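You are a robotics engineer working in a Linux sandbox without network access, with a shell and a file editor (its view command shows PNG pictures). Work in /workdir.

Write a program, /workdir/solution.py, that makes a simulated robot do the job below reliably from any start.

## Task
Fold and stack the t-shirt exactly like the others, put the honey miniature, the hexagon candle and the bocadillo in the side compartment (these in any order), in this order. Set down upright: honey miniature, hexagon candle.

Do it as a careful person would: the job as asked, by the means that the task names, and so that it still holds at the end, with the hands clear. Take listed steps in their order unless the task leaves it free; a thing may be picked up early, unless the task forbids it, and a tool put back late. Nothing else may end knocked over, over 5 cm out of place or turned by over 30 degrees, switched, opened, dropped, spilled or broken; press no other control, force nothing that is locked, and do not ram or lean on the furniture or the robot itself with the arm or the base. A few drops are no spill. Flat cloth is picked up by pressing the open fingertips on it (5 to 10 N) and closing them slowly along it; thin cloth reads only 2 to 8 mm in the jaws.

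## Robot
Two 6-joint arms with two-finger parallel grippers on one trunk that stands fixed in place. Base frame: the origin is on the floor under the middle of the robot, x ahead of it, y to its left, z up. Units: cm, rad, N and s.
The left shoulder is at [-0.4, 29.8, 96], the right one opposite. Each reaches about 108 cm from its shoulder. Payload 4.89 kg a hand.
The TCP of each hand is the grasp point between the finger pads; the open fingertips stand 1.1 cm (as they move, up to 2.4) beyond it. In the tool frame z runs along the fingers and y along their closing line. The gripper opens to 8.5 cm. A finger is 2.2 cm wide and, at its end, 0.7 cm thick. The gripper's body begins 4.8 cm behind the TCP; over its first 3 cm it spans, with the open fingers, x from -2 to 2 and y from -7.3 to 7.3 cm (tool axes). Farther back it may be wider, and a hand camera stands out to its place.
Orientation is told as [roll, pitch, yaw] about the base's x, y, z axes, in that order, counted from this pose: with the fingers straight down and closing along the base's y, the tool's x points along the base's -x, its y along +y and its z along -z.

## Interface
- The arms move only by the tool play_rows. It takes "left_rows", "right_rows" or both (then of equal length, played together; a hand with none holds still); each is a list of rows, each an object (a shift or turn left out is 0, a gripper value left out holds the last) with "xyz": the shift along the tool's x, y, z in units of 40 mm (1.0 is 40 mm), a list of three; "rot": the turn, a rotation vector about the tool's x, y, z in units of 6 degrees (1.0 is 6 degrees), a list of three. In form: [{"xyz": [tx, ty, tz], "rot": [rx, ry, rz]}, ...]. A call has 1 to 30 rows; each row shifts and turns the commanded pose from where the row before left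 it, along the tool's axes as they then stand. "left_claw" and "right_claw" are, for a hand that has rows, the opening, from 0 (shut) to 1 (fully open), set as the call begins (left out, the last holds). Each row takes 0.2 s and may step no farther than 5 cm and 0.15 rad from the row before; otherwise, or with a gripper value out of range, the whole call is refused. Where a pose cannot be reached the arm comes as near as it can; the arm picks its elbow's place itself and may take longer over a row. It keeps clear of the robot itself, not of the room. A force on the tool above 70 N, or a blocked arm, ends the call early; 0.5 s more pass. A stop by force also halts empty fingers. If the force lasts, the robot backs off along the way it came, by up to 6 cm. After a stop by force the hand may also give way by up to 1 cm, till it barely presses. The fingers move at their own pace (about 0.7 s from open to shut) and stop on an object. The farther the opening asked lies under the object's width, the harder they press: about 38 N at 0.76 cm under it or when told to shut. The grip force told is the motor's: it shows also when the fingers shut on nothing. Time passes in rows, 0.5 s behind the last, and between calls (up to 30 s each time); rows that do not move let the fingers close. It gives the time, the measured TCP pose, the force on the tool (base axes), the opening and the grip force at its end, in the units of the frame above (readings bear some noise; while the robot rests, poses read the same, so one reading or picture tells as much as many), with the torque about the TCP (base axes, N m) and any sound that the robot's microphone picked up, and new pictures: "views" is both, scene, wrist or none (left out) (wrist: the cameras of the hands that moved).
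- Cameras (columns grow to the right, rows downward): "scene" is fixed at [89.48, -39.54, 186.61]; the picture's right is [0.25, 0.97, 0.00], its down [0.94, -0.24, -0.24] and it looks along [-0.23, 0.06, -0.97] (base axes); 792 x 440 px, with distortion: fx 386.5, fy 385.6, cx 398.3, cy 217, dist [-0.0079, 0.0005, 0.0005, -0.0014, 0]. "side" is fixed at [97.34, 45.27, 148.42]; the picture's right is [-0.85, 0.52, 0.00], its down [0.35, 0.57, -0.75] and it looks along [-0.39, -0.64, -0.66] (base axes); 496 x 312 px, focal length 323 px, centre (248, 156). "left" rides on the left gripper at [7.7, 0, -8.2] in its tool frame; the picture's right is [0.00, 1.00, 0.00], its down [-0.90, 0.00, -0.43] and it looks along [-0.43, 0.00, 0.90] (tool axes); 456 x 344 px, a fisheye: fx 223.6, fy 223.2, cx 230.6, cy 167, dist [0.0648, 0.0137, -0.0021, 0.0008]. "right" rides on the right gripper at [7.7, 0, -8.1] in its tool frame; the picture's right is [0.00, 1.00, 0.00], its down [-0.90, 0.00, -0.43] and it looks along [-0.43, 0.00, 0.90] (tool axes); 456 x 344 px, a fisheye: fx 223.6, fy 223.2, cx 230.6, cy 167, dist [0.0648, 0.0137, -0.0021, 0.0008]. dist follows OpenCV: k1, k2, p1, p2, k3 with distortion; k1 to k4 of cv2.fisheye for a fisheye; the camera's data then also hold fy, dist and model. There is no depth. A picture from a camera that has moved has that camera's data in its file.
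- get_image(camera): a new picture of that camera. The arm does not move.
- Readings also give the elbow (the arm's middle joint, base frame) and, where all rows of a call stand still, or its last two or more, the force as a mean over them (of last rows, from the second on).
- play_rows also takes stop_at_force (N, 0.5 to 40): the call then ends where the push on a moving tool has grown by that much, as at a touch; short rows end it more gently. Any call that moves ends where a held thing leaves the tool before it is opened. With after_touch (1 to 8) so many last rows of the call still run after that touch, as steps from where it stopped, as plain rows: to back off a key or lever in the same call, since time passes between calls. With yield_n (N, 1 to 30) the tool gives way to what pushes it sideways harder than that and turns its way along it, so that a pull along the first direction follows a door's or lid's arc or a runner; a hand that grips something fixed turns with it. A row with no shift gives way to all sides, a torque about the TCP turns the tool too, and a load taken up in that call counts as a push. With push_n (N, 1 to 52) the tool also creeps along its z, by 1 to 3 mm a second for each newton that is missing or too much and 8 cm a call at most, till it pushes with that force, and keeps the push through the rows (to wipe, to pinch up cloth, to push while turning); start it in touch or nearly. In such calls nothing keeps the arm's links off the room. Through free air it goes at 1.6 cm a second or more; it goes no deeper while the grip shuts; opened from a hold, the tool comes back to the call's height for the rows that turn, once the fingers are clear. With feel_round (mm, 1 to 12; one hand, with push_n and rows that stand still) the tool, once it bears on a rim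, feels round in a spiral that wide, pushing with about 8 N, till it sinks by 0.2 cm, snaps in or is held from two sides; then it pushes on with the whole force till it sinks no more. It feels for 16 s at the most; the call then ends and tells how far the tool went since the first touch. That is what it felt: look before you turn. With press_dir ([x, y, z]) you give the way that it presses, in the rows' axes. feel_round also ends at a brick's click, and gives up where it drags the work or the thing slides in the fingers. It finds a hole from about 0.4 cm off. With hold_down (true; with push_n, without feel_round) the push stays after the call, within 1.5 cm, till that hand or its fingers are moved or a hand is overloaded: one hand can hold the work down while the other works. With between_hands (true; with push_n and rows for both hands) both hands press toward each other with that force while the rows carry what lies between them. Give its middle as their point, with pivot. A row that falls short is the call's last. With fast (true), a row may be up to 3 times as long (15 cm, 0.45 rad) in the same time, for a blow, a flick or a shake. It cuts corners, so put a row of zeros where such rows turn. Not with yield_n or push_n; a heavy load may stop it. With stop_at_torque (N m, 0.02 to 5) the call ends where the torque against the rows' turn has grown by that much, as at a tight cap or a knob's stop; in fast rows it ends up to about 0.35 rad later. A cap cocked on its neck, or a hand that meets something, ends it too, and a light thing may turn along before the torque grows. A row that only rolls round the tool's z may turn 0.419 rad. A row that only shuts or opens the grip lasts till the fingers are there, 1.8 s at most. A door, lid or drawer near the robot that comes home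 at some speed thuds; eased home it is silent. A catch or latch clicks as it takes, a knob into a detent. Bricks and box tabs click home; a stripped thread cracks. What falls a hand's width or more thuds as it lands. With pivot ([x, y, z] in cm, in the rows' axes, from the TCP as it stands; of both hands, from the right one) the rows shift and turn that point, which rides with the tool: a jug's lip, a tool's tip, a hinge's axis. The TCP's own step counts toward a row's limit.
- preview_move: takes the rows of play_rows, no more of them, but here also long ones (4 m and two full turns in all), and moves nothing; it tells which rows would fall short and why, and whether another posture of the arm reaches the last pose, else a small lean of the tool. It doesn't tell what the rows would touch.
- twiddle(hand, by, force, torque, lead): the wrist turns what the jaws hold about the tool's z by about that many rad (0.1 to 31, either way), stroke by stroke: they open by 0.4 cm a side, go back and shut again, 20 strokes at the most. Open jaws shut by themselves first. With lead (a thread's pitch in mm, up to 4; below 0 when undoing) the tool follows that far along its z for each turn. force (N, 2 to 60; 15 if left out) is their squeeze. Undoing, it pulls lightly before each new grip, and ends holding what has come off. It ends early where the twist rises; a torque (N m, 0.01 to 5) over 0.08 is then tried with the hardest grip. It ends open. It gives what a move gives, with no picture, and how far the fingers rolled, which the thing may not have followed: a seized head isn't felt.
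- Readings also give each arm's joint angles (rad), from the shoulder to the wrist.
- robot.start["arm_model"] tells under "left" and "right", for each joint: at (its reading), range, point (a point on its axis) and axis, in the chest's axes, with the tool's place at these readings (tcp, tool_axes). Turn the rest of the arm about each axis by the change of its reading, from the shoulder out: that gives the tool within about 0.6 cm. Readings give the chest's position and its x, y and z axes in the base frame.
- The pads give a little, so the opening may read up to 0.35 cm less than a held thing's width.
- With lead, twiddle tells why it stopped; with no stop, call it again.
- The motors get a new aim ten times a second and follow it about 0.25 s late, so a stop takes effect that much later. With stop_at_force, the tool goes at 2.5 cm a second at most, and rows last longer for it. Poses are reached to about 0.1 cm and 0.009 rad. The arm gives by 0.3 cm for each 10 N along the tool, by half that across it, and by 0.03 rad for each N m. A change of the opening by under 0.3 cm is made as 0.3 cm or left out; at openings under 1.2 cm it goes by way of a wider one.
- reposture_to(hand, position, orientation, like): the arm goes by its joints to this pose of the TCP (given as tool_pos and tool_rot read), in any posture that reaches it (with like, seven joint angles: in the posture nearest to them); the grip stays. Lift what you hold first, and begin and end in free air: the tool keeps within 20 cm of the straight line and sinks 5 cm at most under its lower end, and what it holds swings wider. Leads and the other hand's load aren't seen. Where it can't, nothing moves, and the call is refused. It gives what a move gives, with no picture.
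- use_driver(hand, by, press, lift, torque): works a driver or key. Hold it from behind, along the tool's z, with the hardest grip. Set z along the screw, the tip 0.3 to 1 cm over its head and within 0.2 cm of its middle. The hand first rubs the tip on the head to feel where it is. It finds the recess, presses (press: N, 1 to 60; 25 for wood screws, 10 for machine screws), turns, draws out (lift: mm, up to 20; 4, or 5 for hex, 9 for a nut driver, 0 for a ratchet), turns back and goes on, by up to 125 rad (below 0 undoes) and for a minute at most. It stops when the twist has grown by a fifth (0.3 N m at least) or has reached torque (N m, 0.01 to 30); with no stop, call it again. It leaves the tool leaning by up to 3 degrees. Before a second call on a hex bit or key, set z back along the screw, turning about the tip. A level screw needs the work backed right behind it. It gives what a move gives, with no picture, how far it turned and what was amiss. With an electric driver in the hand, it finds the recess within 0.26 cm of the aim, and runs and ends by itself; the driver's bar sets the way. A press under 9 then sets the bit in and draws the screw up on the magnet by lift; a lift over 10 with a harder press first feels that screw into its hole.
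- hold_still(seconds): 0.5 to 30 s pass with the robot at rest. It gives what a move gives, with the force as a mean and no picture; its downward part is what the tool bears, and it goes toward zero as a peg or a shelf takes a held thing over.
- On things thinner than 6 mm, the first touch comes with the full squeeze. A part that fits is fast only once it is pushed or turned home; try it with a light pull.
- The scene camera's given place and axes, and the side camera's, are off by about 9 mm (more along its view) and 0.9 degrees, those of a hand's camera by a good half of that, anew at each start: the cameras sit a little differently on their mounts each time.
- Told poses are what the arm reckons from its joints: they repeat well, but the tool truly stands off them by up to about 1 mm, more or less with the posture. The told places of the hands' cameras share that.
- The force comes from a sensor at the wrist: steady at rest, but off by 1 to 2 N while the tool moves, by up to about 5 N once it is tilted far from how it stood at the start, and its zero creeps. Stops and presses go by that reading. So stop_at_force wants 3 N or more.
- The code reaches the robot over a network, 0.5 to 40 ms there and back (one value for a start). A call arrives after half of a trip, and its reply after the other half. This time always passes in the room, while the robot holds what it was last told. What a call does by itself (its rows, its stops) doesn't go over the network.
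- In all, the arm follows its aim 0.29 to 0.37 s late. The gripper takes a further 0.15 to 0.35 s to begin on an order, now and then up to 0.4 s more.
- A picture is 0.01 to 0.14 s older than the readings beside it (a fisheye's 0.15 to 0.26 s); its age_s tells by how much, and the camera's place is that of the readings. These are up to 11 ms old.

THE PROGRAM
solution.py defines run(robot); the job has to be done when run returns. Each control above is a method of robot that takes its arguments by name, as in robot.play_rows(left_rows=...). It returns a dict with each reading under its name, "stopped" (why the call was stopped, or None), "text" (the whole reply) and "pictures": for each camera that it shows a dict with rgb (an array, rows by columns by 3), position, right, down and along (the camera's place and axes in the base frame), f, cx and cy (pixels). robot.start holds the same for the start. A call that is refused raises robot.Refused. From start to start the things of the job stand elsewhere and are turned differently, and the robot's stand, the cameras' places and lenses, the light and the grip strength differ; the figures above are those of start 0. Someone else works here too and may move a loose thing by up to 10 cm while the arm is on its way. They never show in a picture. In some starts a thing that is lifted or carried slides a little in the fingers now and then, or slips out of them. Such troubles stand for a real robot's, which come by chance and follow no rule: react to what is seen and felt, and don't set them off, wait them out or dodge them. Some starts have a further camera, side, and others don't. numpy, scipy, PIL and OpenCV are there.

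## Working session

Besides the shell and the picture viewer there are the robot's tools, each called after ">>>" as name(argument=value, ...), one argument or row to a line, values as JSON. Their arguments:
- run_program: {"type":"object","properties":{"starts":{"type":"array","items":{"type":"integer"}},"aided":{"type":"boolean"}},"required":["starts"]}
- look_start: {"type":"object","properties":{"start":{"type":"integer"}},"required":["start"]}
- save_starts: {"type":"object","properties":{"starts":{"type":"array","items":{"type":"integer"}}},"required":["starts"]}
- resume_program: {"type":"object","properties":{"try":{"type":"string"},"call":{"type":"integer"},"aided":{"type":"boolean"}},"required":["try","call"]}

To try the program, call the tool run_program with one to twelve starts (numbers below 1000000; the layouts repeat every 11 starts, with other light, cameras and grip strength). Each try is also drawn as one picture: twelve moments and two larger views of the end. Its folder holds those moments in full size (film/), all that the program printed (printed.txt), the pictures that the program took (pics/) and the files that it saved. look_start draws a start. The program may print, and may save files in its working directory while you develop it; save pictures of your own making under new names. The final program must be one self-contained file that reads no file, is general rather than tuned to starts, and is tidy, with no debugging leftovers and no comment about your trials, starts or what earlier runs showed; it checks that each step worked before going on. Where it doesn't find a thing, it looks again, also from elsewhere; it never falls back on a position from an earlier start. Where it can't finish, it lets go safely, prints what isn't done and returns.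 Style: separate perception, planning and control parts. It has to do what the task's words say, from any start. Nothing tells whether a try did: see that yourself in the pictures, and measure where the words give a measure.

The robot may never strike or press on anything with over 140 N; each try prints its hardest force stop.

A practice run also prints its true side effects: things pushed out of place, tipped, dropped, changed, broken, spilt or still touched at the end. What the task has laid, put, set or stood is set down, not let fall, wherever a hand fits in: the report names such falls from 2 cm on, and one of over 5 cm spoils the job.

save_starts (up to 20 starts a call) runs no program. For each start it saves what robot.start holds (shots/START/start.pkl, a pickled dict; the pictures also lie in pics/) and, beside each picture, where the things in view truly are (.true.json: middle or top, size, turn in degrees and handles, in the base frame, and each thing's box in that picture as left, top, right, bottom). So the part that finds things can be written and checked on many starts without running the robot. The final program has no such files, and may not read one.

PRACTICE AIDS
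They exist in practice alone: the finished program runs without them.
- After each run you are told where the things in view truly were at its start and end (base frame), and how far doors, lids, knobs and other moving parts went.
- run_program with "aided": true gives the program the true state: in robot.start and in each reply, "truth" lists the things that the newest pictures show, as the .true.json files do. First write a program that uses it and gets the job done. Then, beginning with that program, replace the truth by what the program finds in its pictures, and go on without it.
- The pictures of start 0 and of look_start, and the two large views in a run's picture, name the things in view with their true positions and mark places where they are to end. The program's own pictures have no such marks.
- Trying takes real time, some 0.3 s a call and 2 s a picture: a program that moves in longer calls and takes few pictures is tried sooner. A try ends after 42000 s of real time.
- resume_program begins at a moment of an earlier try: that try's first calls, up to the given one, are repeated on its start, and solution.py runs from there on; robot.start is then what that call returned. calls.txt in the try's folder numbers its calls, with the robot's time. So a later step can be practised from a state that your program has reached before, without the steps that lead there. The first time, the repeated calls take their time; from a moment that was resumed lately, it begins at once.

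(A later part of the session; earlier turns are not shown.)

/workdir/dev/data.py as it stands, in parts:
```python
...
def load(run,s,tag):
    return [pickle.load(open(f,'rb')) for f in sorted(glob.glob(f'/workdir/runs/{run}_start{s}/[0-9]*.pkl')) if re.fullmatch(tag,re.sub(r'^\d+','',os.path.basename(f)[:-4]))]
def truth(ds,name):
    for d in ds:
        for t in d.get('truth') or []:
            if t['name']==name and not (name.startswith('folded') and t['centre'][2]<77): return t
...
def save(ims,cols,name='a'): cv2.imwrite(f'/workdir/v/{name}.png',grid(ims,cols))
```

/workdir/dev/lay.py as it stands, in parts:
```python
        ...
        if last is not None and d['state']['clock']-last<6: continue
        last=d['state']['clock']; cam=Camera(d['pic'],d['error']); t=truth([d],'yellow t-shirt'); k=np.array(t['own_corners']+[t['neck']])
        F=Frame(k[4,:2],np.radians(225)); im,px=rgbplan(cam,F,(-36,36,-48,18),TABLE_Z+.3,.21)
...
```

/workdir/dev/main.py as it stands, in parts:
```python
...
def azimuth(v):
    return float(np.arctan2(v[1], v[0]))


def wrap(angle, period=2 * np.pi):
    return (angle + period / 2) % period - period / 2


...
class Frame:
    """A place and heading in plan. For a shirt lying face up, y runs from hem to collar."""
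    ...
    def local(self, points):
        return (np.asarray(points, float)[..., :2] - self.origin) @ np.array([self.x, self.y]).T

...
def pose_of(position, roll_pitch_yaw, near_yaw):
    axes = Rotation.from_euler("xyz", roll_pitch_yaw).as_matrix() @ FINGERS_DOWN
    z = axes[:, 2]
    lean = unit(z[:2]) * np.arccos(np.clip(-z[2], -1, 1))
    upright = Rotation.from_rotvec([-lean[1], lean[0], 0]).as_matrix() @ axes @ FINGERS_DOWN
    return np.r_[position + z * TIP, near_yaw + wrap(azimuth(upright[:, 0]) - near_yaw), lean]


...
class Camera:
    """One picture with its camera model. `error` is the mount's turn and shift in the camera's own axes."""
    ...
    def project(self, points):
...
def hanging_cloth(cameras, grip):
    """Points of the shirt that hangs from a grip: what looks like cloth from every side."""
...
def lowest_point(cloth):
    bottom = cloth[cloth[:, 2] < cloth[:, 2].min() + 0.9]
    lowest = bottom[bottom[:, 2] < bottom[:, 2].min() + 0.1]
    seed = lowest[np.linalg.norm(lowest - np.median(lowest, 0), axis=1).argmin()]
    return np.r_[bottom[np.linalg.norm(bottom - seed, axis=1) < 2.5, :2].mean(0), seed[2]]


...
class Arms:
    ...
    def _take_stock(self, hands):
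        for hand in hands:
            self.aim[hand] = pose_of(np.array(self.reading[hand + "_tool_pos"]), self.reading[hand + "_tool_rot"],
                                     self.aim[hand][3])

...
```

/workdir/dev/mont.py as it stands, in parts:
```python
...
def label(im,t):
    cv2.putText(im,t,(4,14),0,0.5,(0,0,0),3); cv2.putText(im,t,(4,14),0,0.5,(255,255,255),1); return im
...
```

View /workdir/v/a.png

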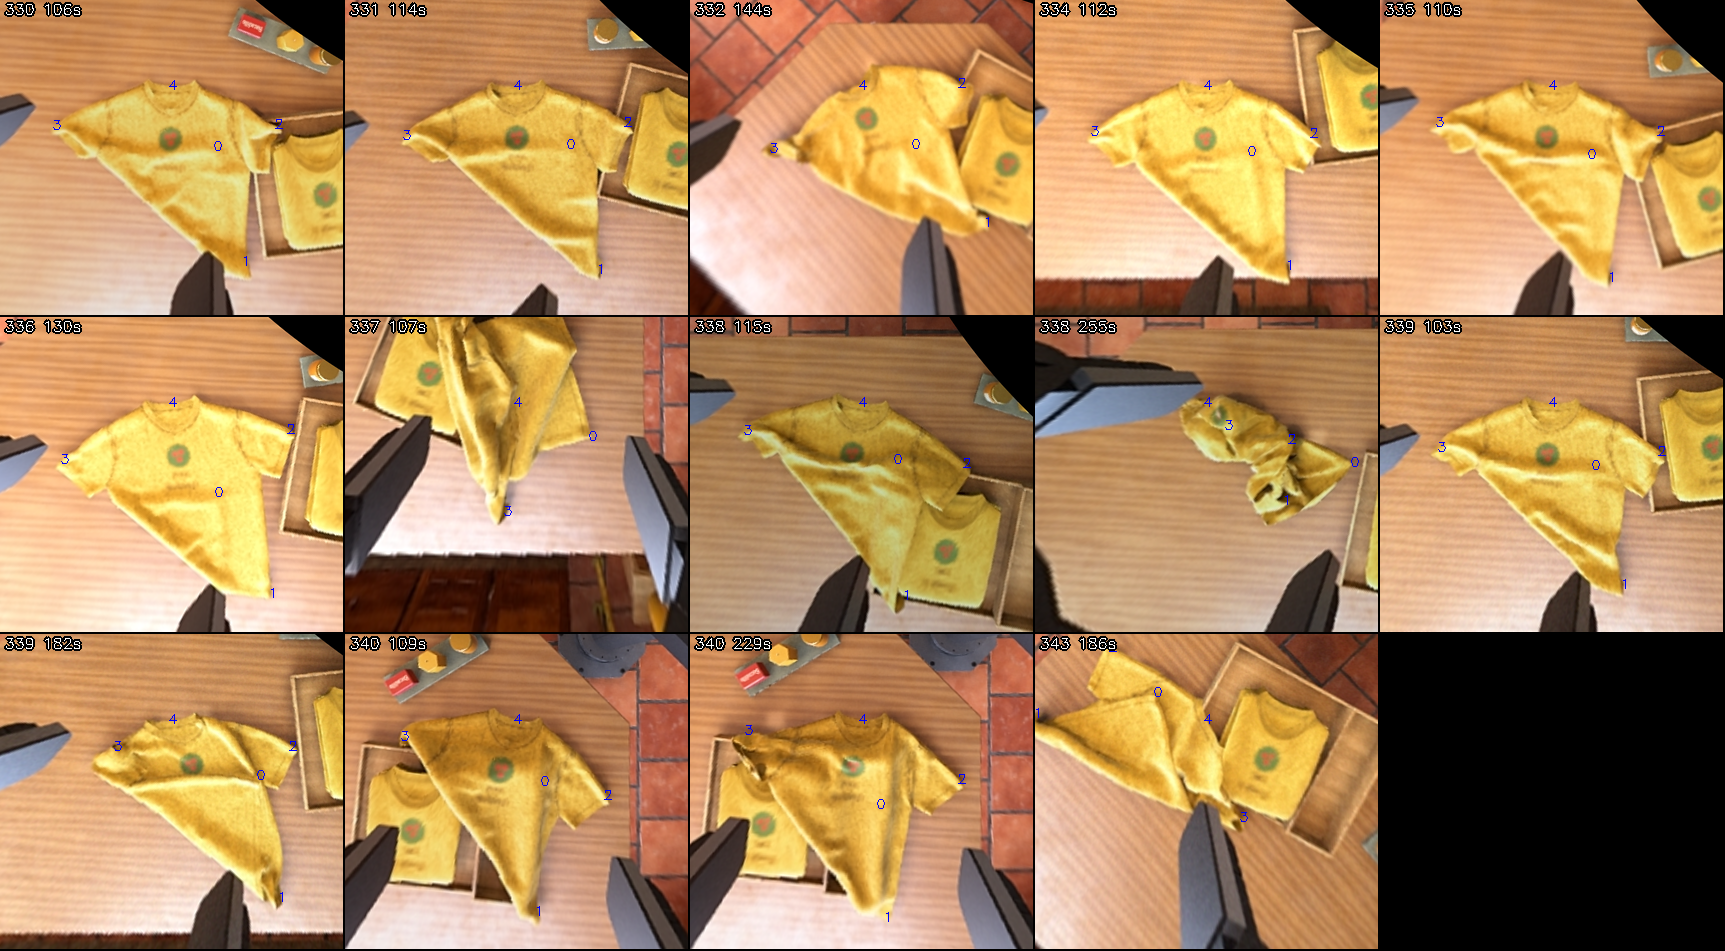

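```bash
cd /workdir/dev; cat > hang.py <<'E'
"""hang.py run start[:round]... : side views of the hanging shirt"""
import sys; from main import *; from data import *
run=sys.argv[1]; ims=[]
for a in sys.argv[2:]:
    s,_,n=a.partition(':'); n=int(n or 0); ds=load(run,s,'catch_lowest_.*')[4*n:4*n+4]; cams=[Camera(d['pic'],d['error']) for d in ds]
    st=ds[0]['state']; h=max(HANDS,key=lambda h:st[h+'_tool_pos'][2]); top=pose_of(np.array(st[h+'_tool_pos']),st[h+'_tool_rot'],0)
    cloth=hanging_cloth(cams,top); low=None if cloth is None else lowest_point(cloth)
    for d,c in list(zip(ds,cams))[::int(os.environ.get('SKIP',1))]:
        t=truth([d],'yellow t-shirt'); im=np.ascontiguousarray(c.rgb[...,::-1])
        if t:
            k=np.array(t['own_corners']+[t['neck']])
            for i,p in enumerate(c.project(k)): cv2.putText(im,str(i),tuple(np.int32(p)+[-3,4]),0,.45,(255,0,0),1)
        if low is not None: cv2.circle(im,tuple(np.int32(c.project(low))),3,(0,0,255))
        ims.append(label(im[:260,110:350].copy(),a))
    t=truth(ds,'yellow t-shirt'); print(a,top[:3],low,*[np.array(p) for p in t['own_corners']+[t['neck']]])
save(ims,8)
E
python hang.py 015 333 337 343 343:1 343:2 332 338:1 338:2
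```

```text
333 [ 67.92 -20.09 154.96] [ 63.43 -17.25 114.56] [ 64.4 -14.9 123.3] [ 67.8 -23.1 114.5] [ 69.5 -17.5 121.8] [ 67.9 -20.1 154.6] [ 73.7 -18.1 140.9]
337 [ 68.01 -20.07 155.08] [ 67.66 -25.16 114.68] [ 70.4 -18.3 115.9] [ 76.1 -20.  133.3] [ 68.5 -20.5 154.6] [ 67.5 -27.5 115.2] [ 68.6 -14.  135.2]
343 [ 68.07 -20.09 154.9 ] [ 65.2  -15.99 114.1 ] [ 71.  -20.7 113.6] [ 76.4 -14.3 131. ] [ 68.3 -18.9 155. ] [ 66.8 -15.  113.3] [ 72.1 -15.1 133.4]
343:1 [ 68.07  19.89 154.93] [ 69.81  20.55 111.73] [ 63.5  22.3 127.3] [ 70.3  21.  111.3] [ 71.2  15.8 113.8] [ 66.4  20.4 153.4] [ 72.1  20.4 135.6]Traceback (most recent call last):
  File "/workdir/dev/hang.py", line 6, in <module>
    st=ds[0]['state']; h=max(HANDS,key=lambda h:st[h+'_tool_pos'][2]); top=pose_of(np.array(st[h+'_tool_pos']),st[h+'_tool_rot'],0)
       ~~^^^
IndexError: list index out of range
```

View /workdir/v/a.png

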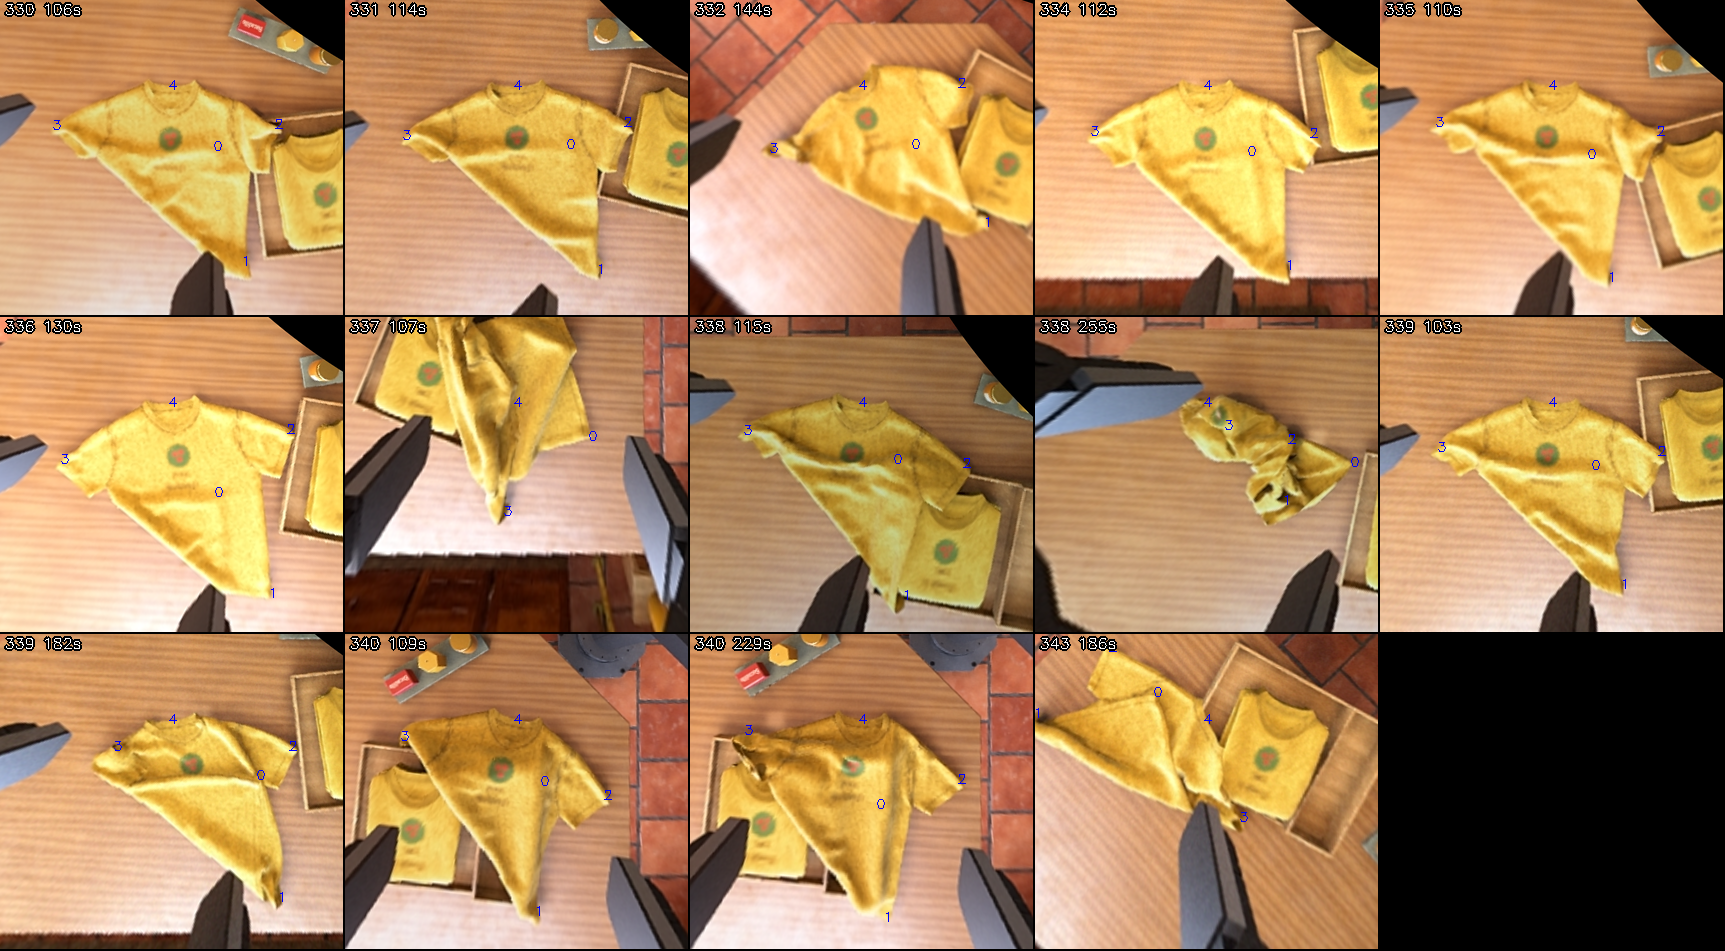

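```bash
cd /workdir/dev; ls ../runs/015_start343 | grep catch | wc -l; grep -n "lowest\|catch" ../runs/015_start343/log.txt | cut -c1-120; python hang.py 015 333 337 343 332 338:1 338:2 330 331
```

```text
8
35:#88 [128s r3388] > _catch_lowest
36:#96 [137s r3816]    lowest_point [ 65.03 -15.93 113.8 ] cpu0.0
37:#96 [137s r3816]    catch_pose [ 66.63 -17.44 115.2   -0.75   1.15  -1.07] cpu0.0
38:#98 [146s r4288]      catch_lowest L[ 64.89 -15.81 115.08] F[-4.3 -3.9  2.2] w0.38 R[ 65.88 -20.85 155.67] F[-4.1  3.
39:#98 [146s r4288] < _catch_lowest None L[ 64.89 -15.81 115.08] F[-4.3 -3.9  2.2] w0.38 R[ 65.88 -20.85 155.67] F[-4.1 
42:#104 [158s r4937] > _catch_lowest
43:#112 [165s r5056]    lowest_point [ 69.75  20.41 111.4 ] cpu0.0
44:#112 [165s r5056]    catch_pose [ 71.82  21.16 112.8    0.35   1.47   0.54] cpu0.0
45:#114 [171s r5142]      catch_lowest L[ 65.86  20.63 155.7 ] F[-2.5 -3.3  2.1] w0.32 R[ 69.4   20.3  112.75] F[-4.6  4
46:#114 [171s r5142] < _catch_lowest None L[ 65.86  20.63 155.7 ] F[-2.5 -3.3  2.1] w0.32 R[ 69.4   20.3  112.75] F[-4.6
333 [ 67.92 -20.09 154.96] [ 63.43 -17.25 114.56] [ 64.4 -14.9 123.3] [ 67.8 -23.1 114.5] [ 69.5 -17.5 121.8] [ 67.9 -20.1 154.6] [ 73.7 -18.1 140.9]
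337 [ 68.01 -20.07 155.08] [ 67.66 -25.16 114.68] [ 70.4 -18.3 115.9] [ 76.1 -20.  133.3] [ 68.5 -20.5 154.6] [ 67.5 -27.5 115.2] [ 68.6 -14.  135.2]
343 [ 68.07 -20.09 154.9 ] [ 65.2  -15.99 114.1 ] [ 71.  -20.7 113.6] [ 76.4 -14.3 131. ] [ 68.3 -18.9 155. ] [ 66.8 -15.  113.3] [ 72.1 -15.1 133.4]
332 [ 68.14 -20.04 154.93] [ 71.13 -25.12 108.93] [ 63.5 -14.2 124.4] [ 71.5 -26.3 108.6] [ 68.6 -16.9 111.3] [ 68.4 -19.9 155.1] [ 67.  -21.  133.1]
338:1 [ 67.66 -19.87 154.97] [ 67.26 -14.72 112.97] [ 72.5 -13.8 116.3] [ 66.8 -12.6 112.8] [ 68.1 -26.8 129.7] [ 69.9 -24.5 138.1] [ 67.7 -20.2 154.1]
338:2 [ 67.92  20.06 155.09] [ 67.68  23.68 110.69] [ 73.5  16.8 131.5] [ 63.5  21.5 155.3] [ 58.9  25.5 126.1] [ 67.3  26.2 110.5] [ 64.3  12.7 115.6]
330 [ 67.97 -20.   154.96] [ 73.37 -20.14 106.16] [ 69.8 -20.9 120.6] [ 72.9 -20.  105.5] [ 62.8 -21.7 107.8] [ 68.4 -20.  155.3] [ 68.2 -23.6 129.9]
331 [ 67.92 -20.1  155.02] [ 71.76 -16.18 105.42] [ 69.6 -19.8 120.1] [ 71.9 -16.8 105. ] [ 64.8 -24.8 108. ] [ 68.6 -20.  154.8] [ 70.5 -23.1 130.1]
```

View /workdir/v/a.png

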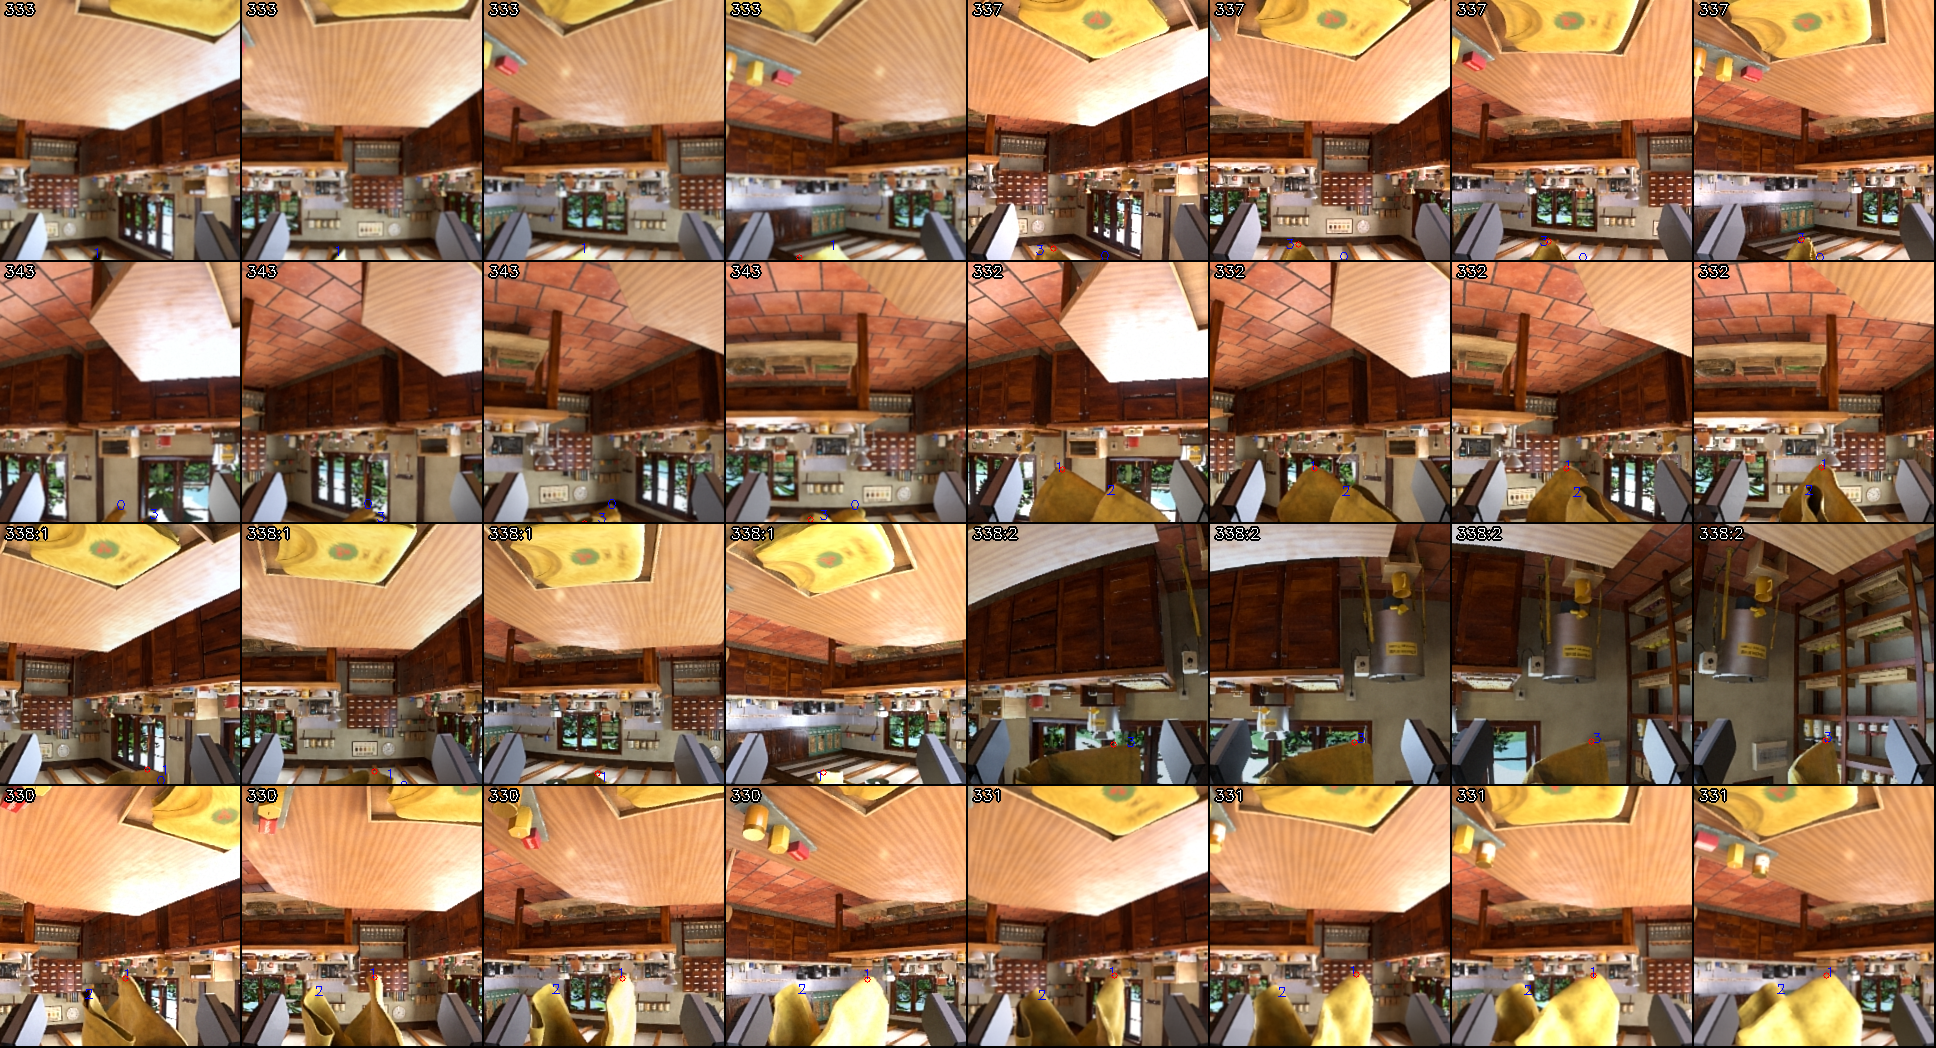

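```bash
cd /workdir/dev; cat > t35.py <<'E'
from main import *; from data import *
import sys
for run in sys.argv[1:]:
  for dd in sorted(glob.glob(f'/workdir/runs/{run}_start*')):
    s=dd.split('start')[-1]; ds=load(run,s,'find_shirt_right')[:2]; k=np.array(truth(ds,'yellow t-shirt')['own_corners']); F=Frame(k[3,:2],azimuth(k[3]-k[2]))
    L=open(dd+'/log.txt').read().split('\n'); pr=next(l for l in L if ' press ' in l); pi=next(l for l in L if ' pinch ' in l); g=next(l for l in L if 'sleeve_grip' in l)
    num=lambda t: np.array([float(x) for x in re.findall(r'-?\d+\.?\d*',t)])
    a=num(pr.split('R[')[1]); b=num(pi.split('R[')[1]); g=num(g.split('sleeve_grip')[1]); c=load(run,s,'catch_lowest_left')
    t=truth(c[:4],'yellow t-shirt'); z=155-np.array(t['own_corners']+[t['neck']])[:,2]
    fc=next((l.split('fit_collar')[1].split(')')[1] for l in L if 'fit_collar' in l),'')
    print(s,int(s)%11,'grip',F.local(g[:2]),'dir %.0f'%np.degrees(wrap(azimuth(-g[2:4])-F.angle)),'tcp-grip',np.r_[F.local(a[:2])-F.local(g[:2]),a[2]],'F',a[5],b[5],'w',b[6],'hang',z.round(0),fc)
E
python t35.py 014 015
```

```text
220 0 grip [-0.67 -0.04] dir -12 tcp-grip [-0.13 -0.09 76.96] F 5.3 7.5 w 0.41 hang [34. 50. 48. -0. 26.]  0.223 True
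221 1 grip [ 0.05 -0.34] dir -16 tcp-grip [-0.37 -1.08 77.12] F 4.6 5.2 w 0.37 hang [35. 50. 48.  0. 25.]  0.275 True
222 2 grip [-1.16  0.15] dir -15 tcp-grip [-0.21  0.02 76.9 ] F 6.2 8.8 w 0.44 hang [30. 46. 44.  0. 22.]  0.322 True
223 3 grip [-1.24 -0.34] dir -12 tcp-grip [-0.01  0.08 76.82] F 5.4 8.8 w 0.43 hang [33. 49. 47. -0. 25.]  0.236 True
224 4 grip [-0.45 -0.21] dir -11 tcp-grip [-0.23 -1.14 77.16] F 3.3 5.2 w 0.33 hang [34. 50. 47.  0. 25.]  0.252 True
225 5 grip [-1.75 -0.12] dir -11 tcp-grip [-0.13 -0.87 77.03] F 3.3 4.6 w 0.39 hang [34. 49. 47.  0. 24.]  0.151 True
226 6 grip [ 0.18 -0.37] dir -14 tcp-grip [-0.26 -0.82 77.14] F 4.9 8.0 w 0.35 hang [35. 50. 48.  0. 25.]  0.197 True
227 7 grip [-0.58 -0.25] dir -11 tcp-grip [-0.22 -1.06 77.22] F 4.6 6.5 w 0.43 hang [35. 50. 47.  0. 25.]  0.242 True
228 8 grip [-0.38 -0.45] dir -13 tcp-grip [-0.2  -0.92 77.19] F 5.6 6.6 w 0.32 hang [35. 50. 47.  0. 25.]  0.202 True
229 9 grip [-1.5  -0.09] dir -10 tcp-grip [-0.11 -0.23 76.94] F 4.7 6.7 w 0.4 hang [33. 49. 47. -0. 25.]  0.229 True
230 10 grip [-0.01 -0.28] dir -14 tcp-grip [-0.   -1.12 77.12] F 4.3 5.1 w 0.35 hang [35. 50. 47.  0. 25.]  0.194 True
233 2 grip [ -2.11 -19.9 ] dir -172 tcp-grip [-0.15 -0.02 77.26] F 12.9 15.6 w 0.36 hang [45. 28.  2. 45. 24.]  0.478 False
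330 0 grip [-0.68 -0.24] dir -14 tcp-grip [-0.13 -0.18 77.05] F 5.7 7.8 w 0.4 hang [34. 50. 47. -0. 25.]  0.245 True
331 1 grip [-0.25 -0.39] dir -14 tcp-grip [-0.36 -1.16 77.1 ] F 4.2 5.7 w 0.4 hang [35. 50. 47.  0. 25.]  0.242 True
332 2 grip [-0.97 -0.48] dir -13 tcp-grip [-0.03  0.05 77.03] F 11.6 11.5 w 0.36 hang [31. 46. 44. -0. 22.]  0.54 False
333 3 grip [-0.86 -0.32] dir -15 tcp-grip [-0.03  0.03 76.93] F 7.8 10.5 w 0.36 hang [32. 40. 33.  0. 14.] 
334 4 grip [-0.88 -0.12] dir -11 tcp-grip [-0.08 -1.17 77.11] F 4.9 5.7 w 0.44 hang [34. 49. 47.  0. 25.]  0.191 True
335 5 grip [-1.66  0.02] dir -12 tcp-grip [-0.11 -0.86 77.17] F 4.6 8.3 w 0.4 hang [34. 49. 47.  0. 25.]  0.206 True
336 6 grip [-1.46 -0.03] dir -13 tcp-grip [-0.1  -0.93 77.16] F 5.8 6.7 w 0.31 hang [32. 48. 47.  0. 24.]  0.27 True
337 7 grip [  0.63 -20.77] dir -170 tcp-grip [-0.02  0.08 76.96] F 6.8 9.4 w 0.48 hang [39. 22.  0. 40. 20.]  0.761 False
338 8 grip [-1.92 -0.1 ] dir -11 tcp-grip [-0.17 -0.82 77.19] F 4.5 6.5 w 0.45 hang [33. 49. 47.  0. 25.]  0.209 True
339 9 grip [-1.65 -0.08] dir -12 tcp-grip [-0.05 -0.19 76.97] F 4.9 7.2 w 0.42 hang [32. 48. 47. -0. 25.]  0.251 True
340 10 grip [-0.1  -0.25] dir -14 tcp-grip [ 0.04 -1.15 77.2 ] F 4.0 6.1 w 0.27 hang [34. 50. 47.  0. 24.]  0.225 True
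343 2 grip [-1.77 -9.63] dir -18 tcp-grip [-0.23  0.07 77.87] F 25.0 27.1 w 0.91 hang [41. 24.  0. 42. 22.]  0.58 False
```

```bash
cd /workdir/dev; python - <<'E'
from main import *; from data import *
ims=[]
for s in (333,332,330,331):
    for tag in ('after_take_up_side','after_take_up_scene','stretch_lay_out_side','stretch_lay_out_scene'):
        for d in load('015',s,tag)[:1]:
            c=Camera(d['pic']); t=truth([d],'yellow t-shirt'); st=d['state']; R=np.array(st['right_tool_pos']); L=np.array(st['left_tool_pos'])
            m=c.project((R-(0,0,25)) if 'take' in tag else (R+L)/2-(0,0,12)); r=c.focal[0]*36/np.linalg.norm(R-(0,0,20)-c.position)
            M_=np.array([[200/r,0,200-m[0]*200/r],[0,200/r,200-m[1]*200/r]]); ims.append(label(cv2.warpAffine(c.rgb[...,::-1],M_,(400,400),flags=cv2.INTER_CUBIC),f'{s} {tag}'))
save(ims,5)
E
```

```text
(no output)
```

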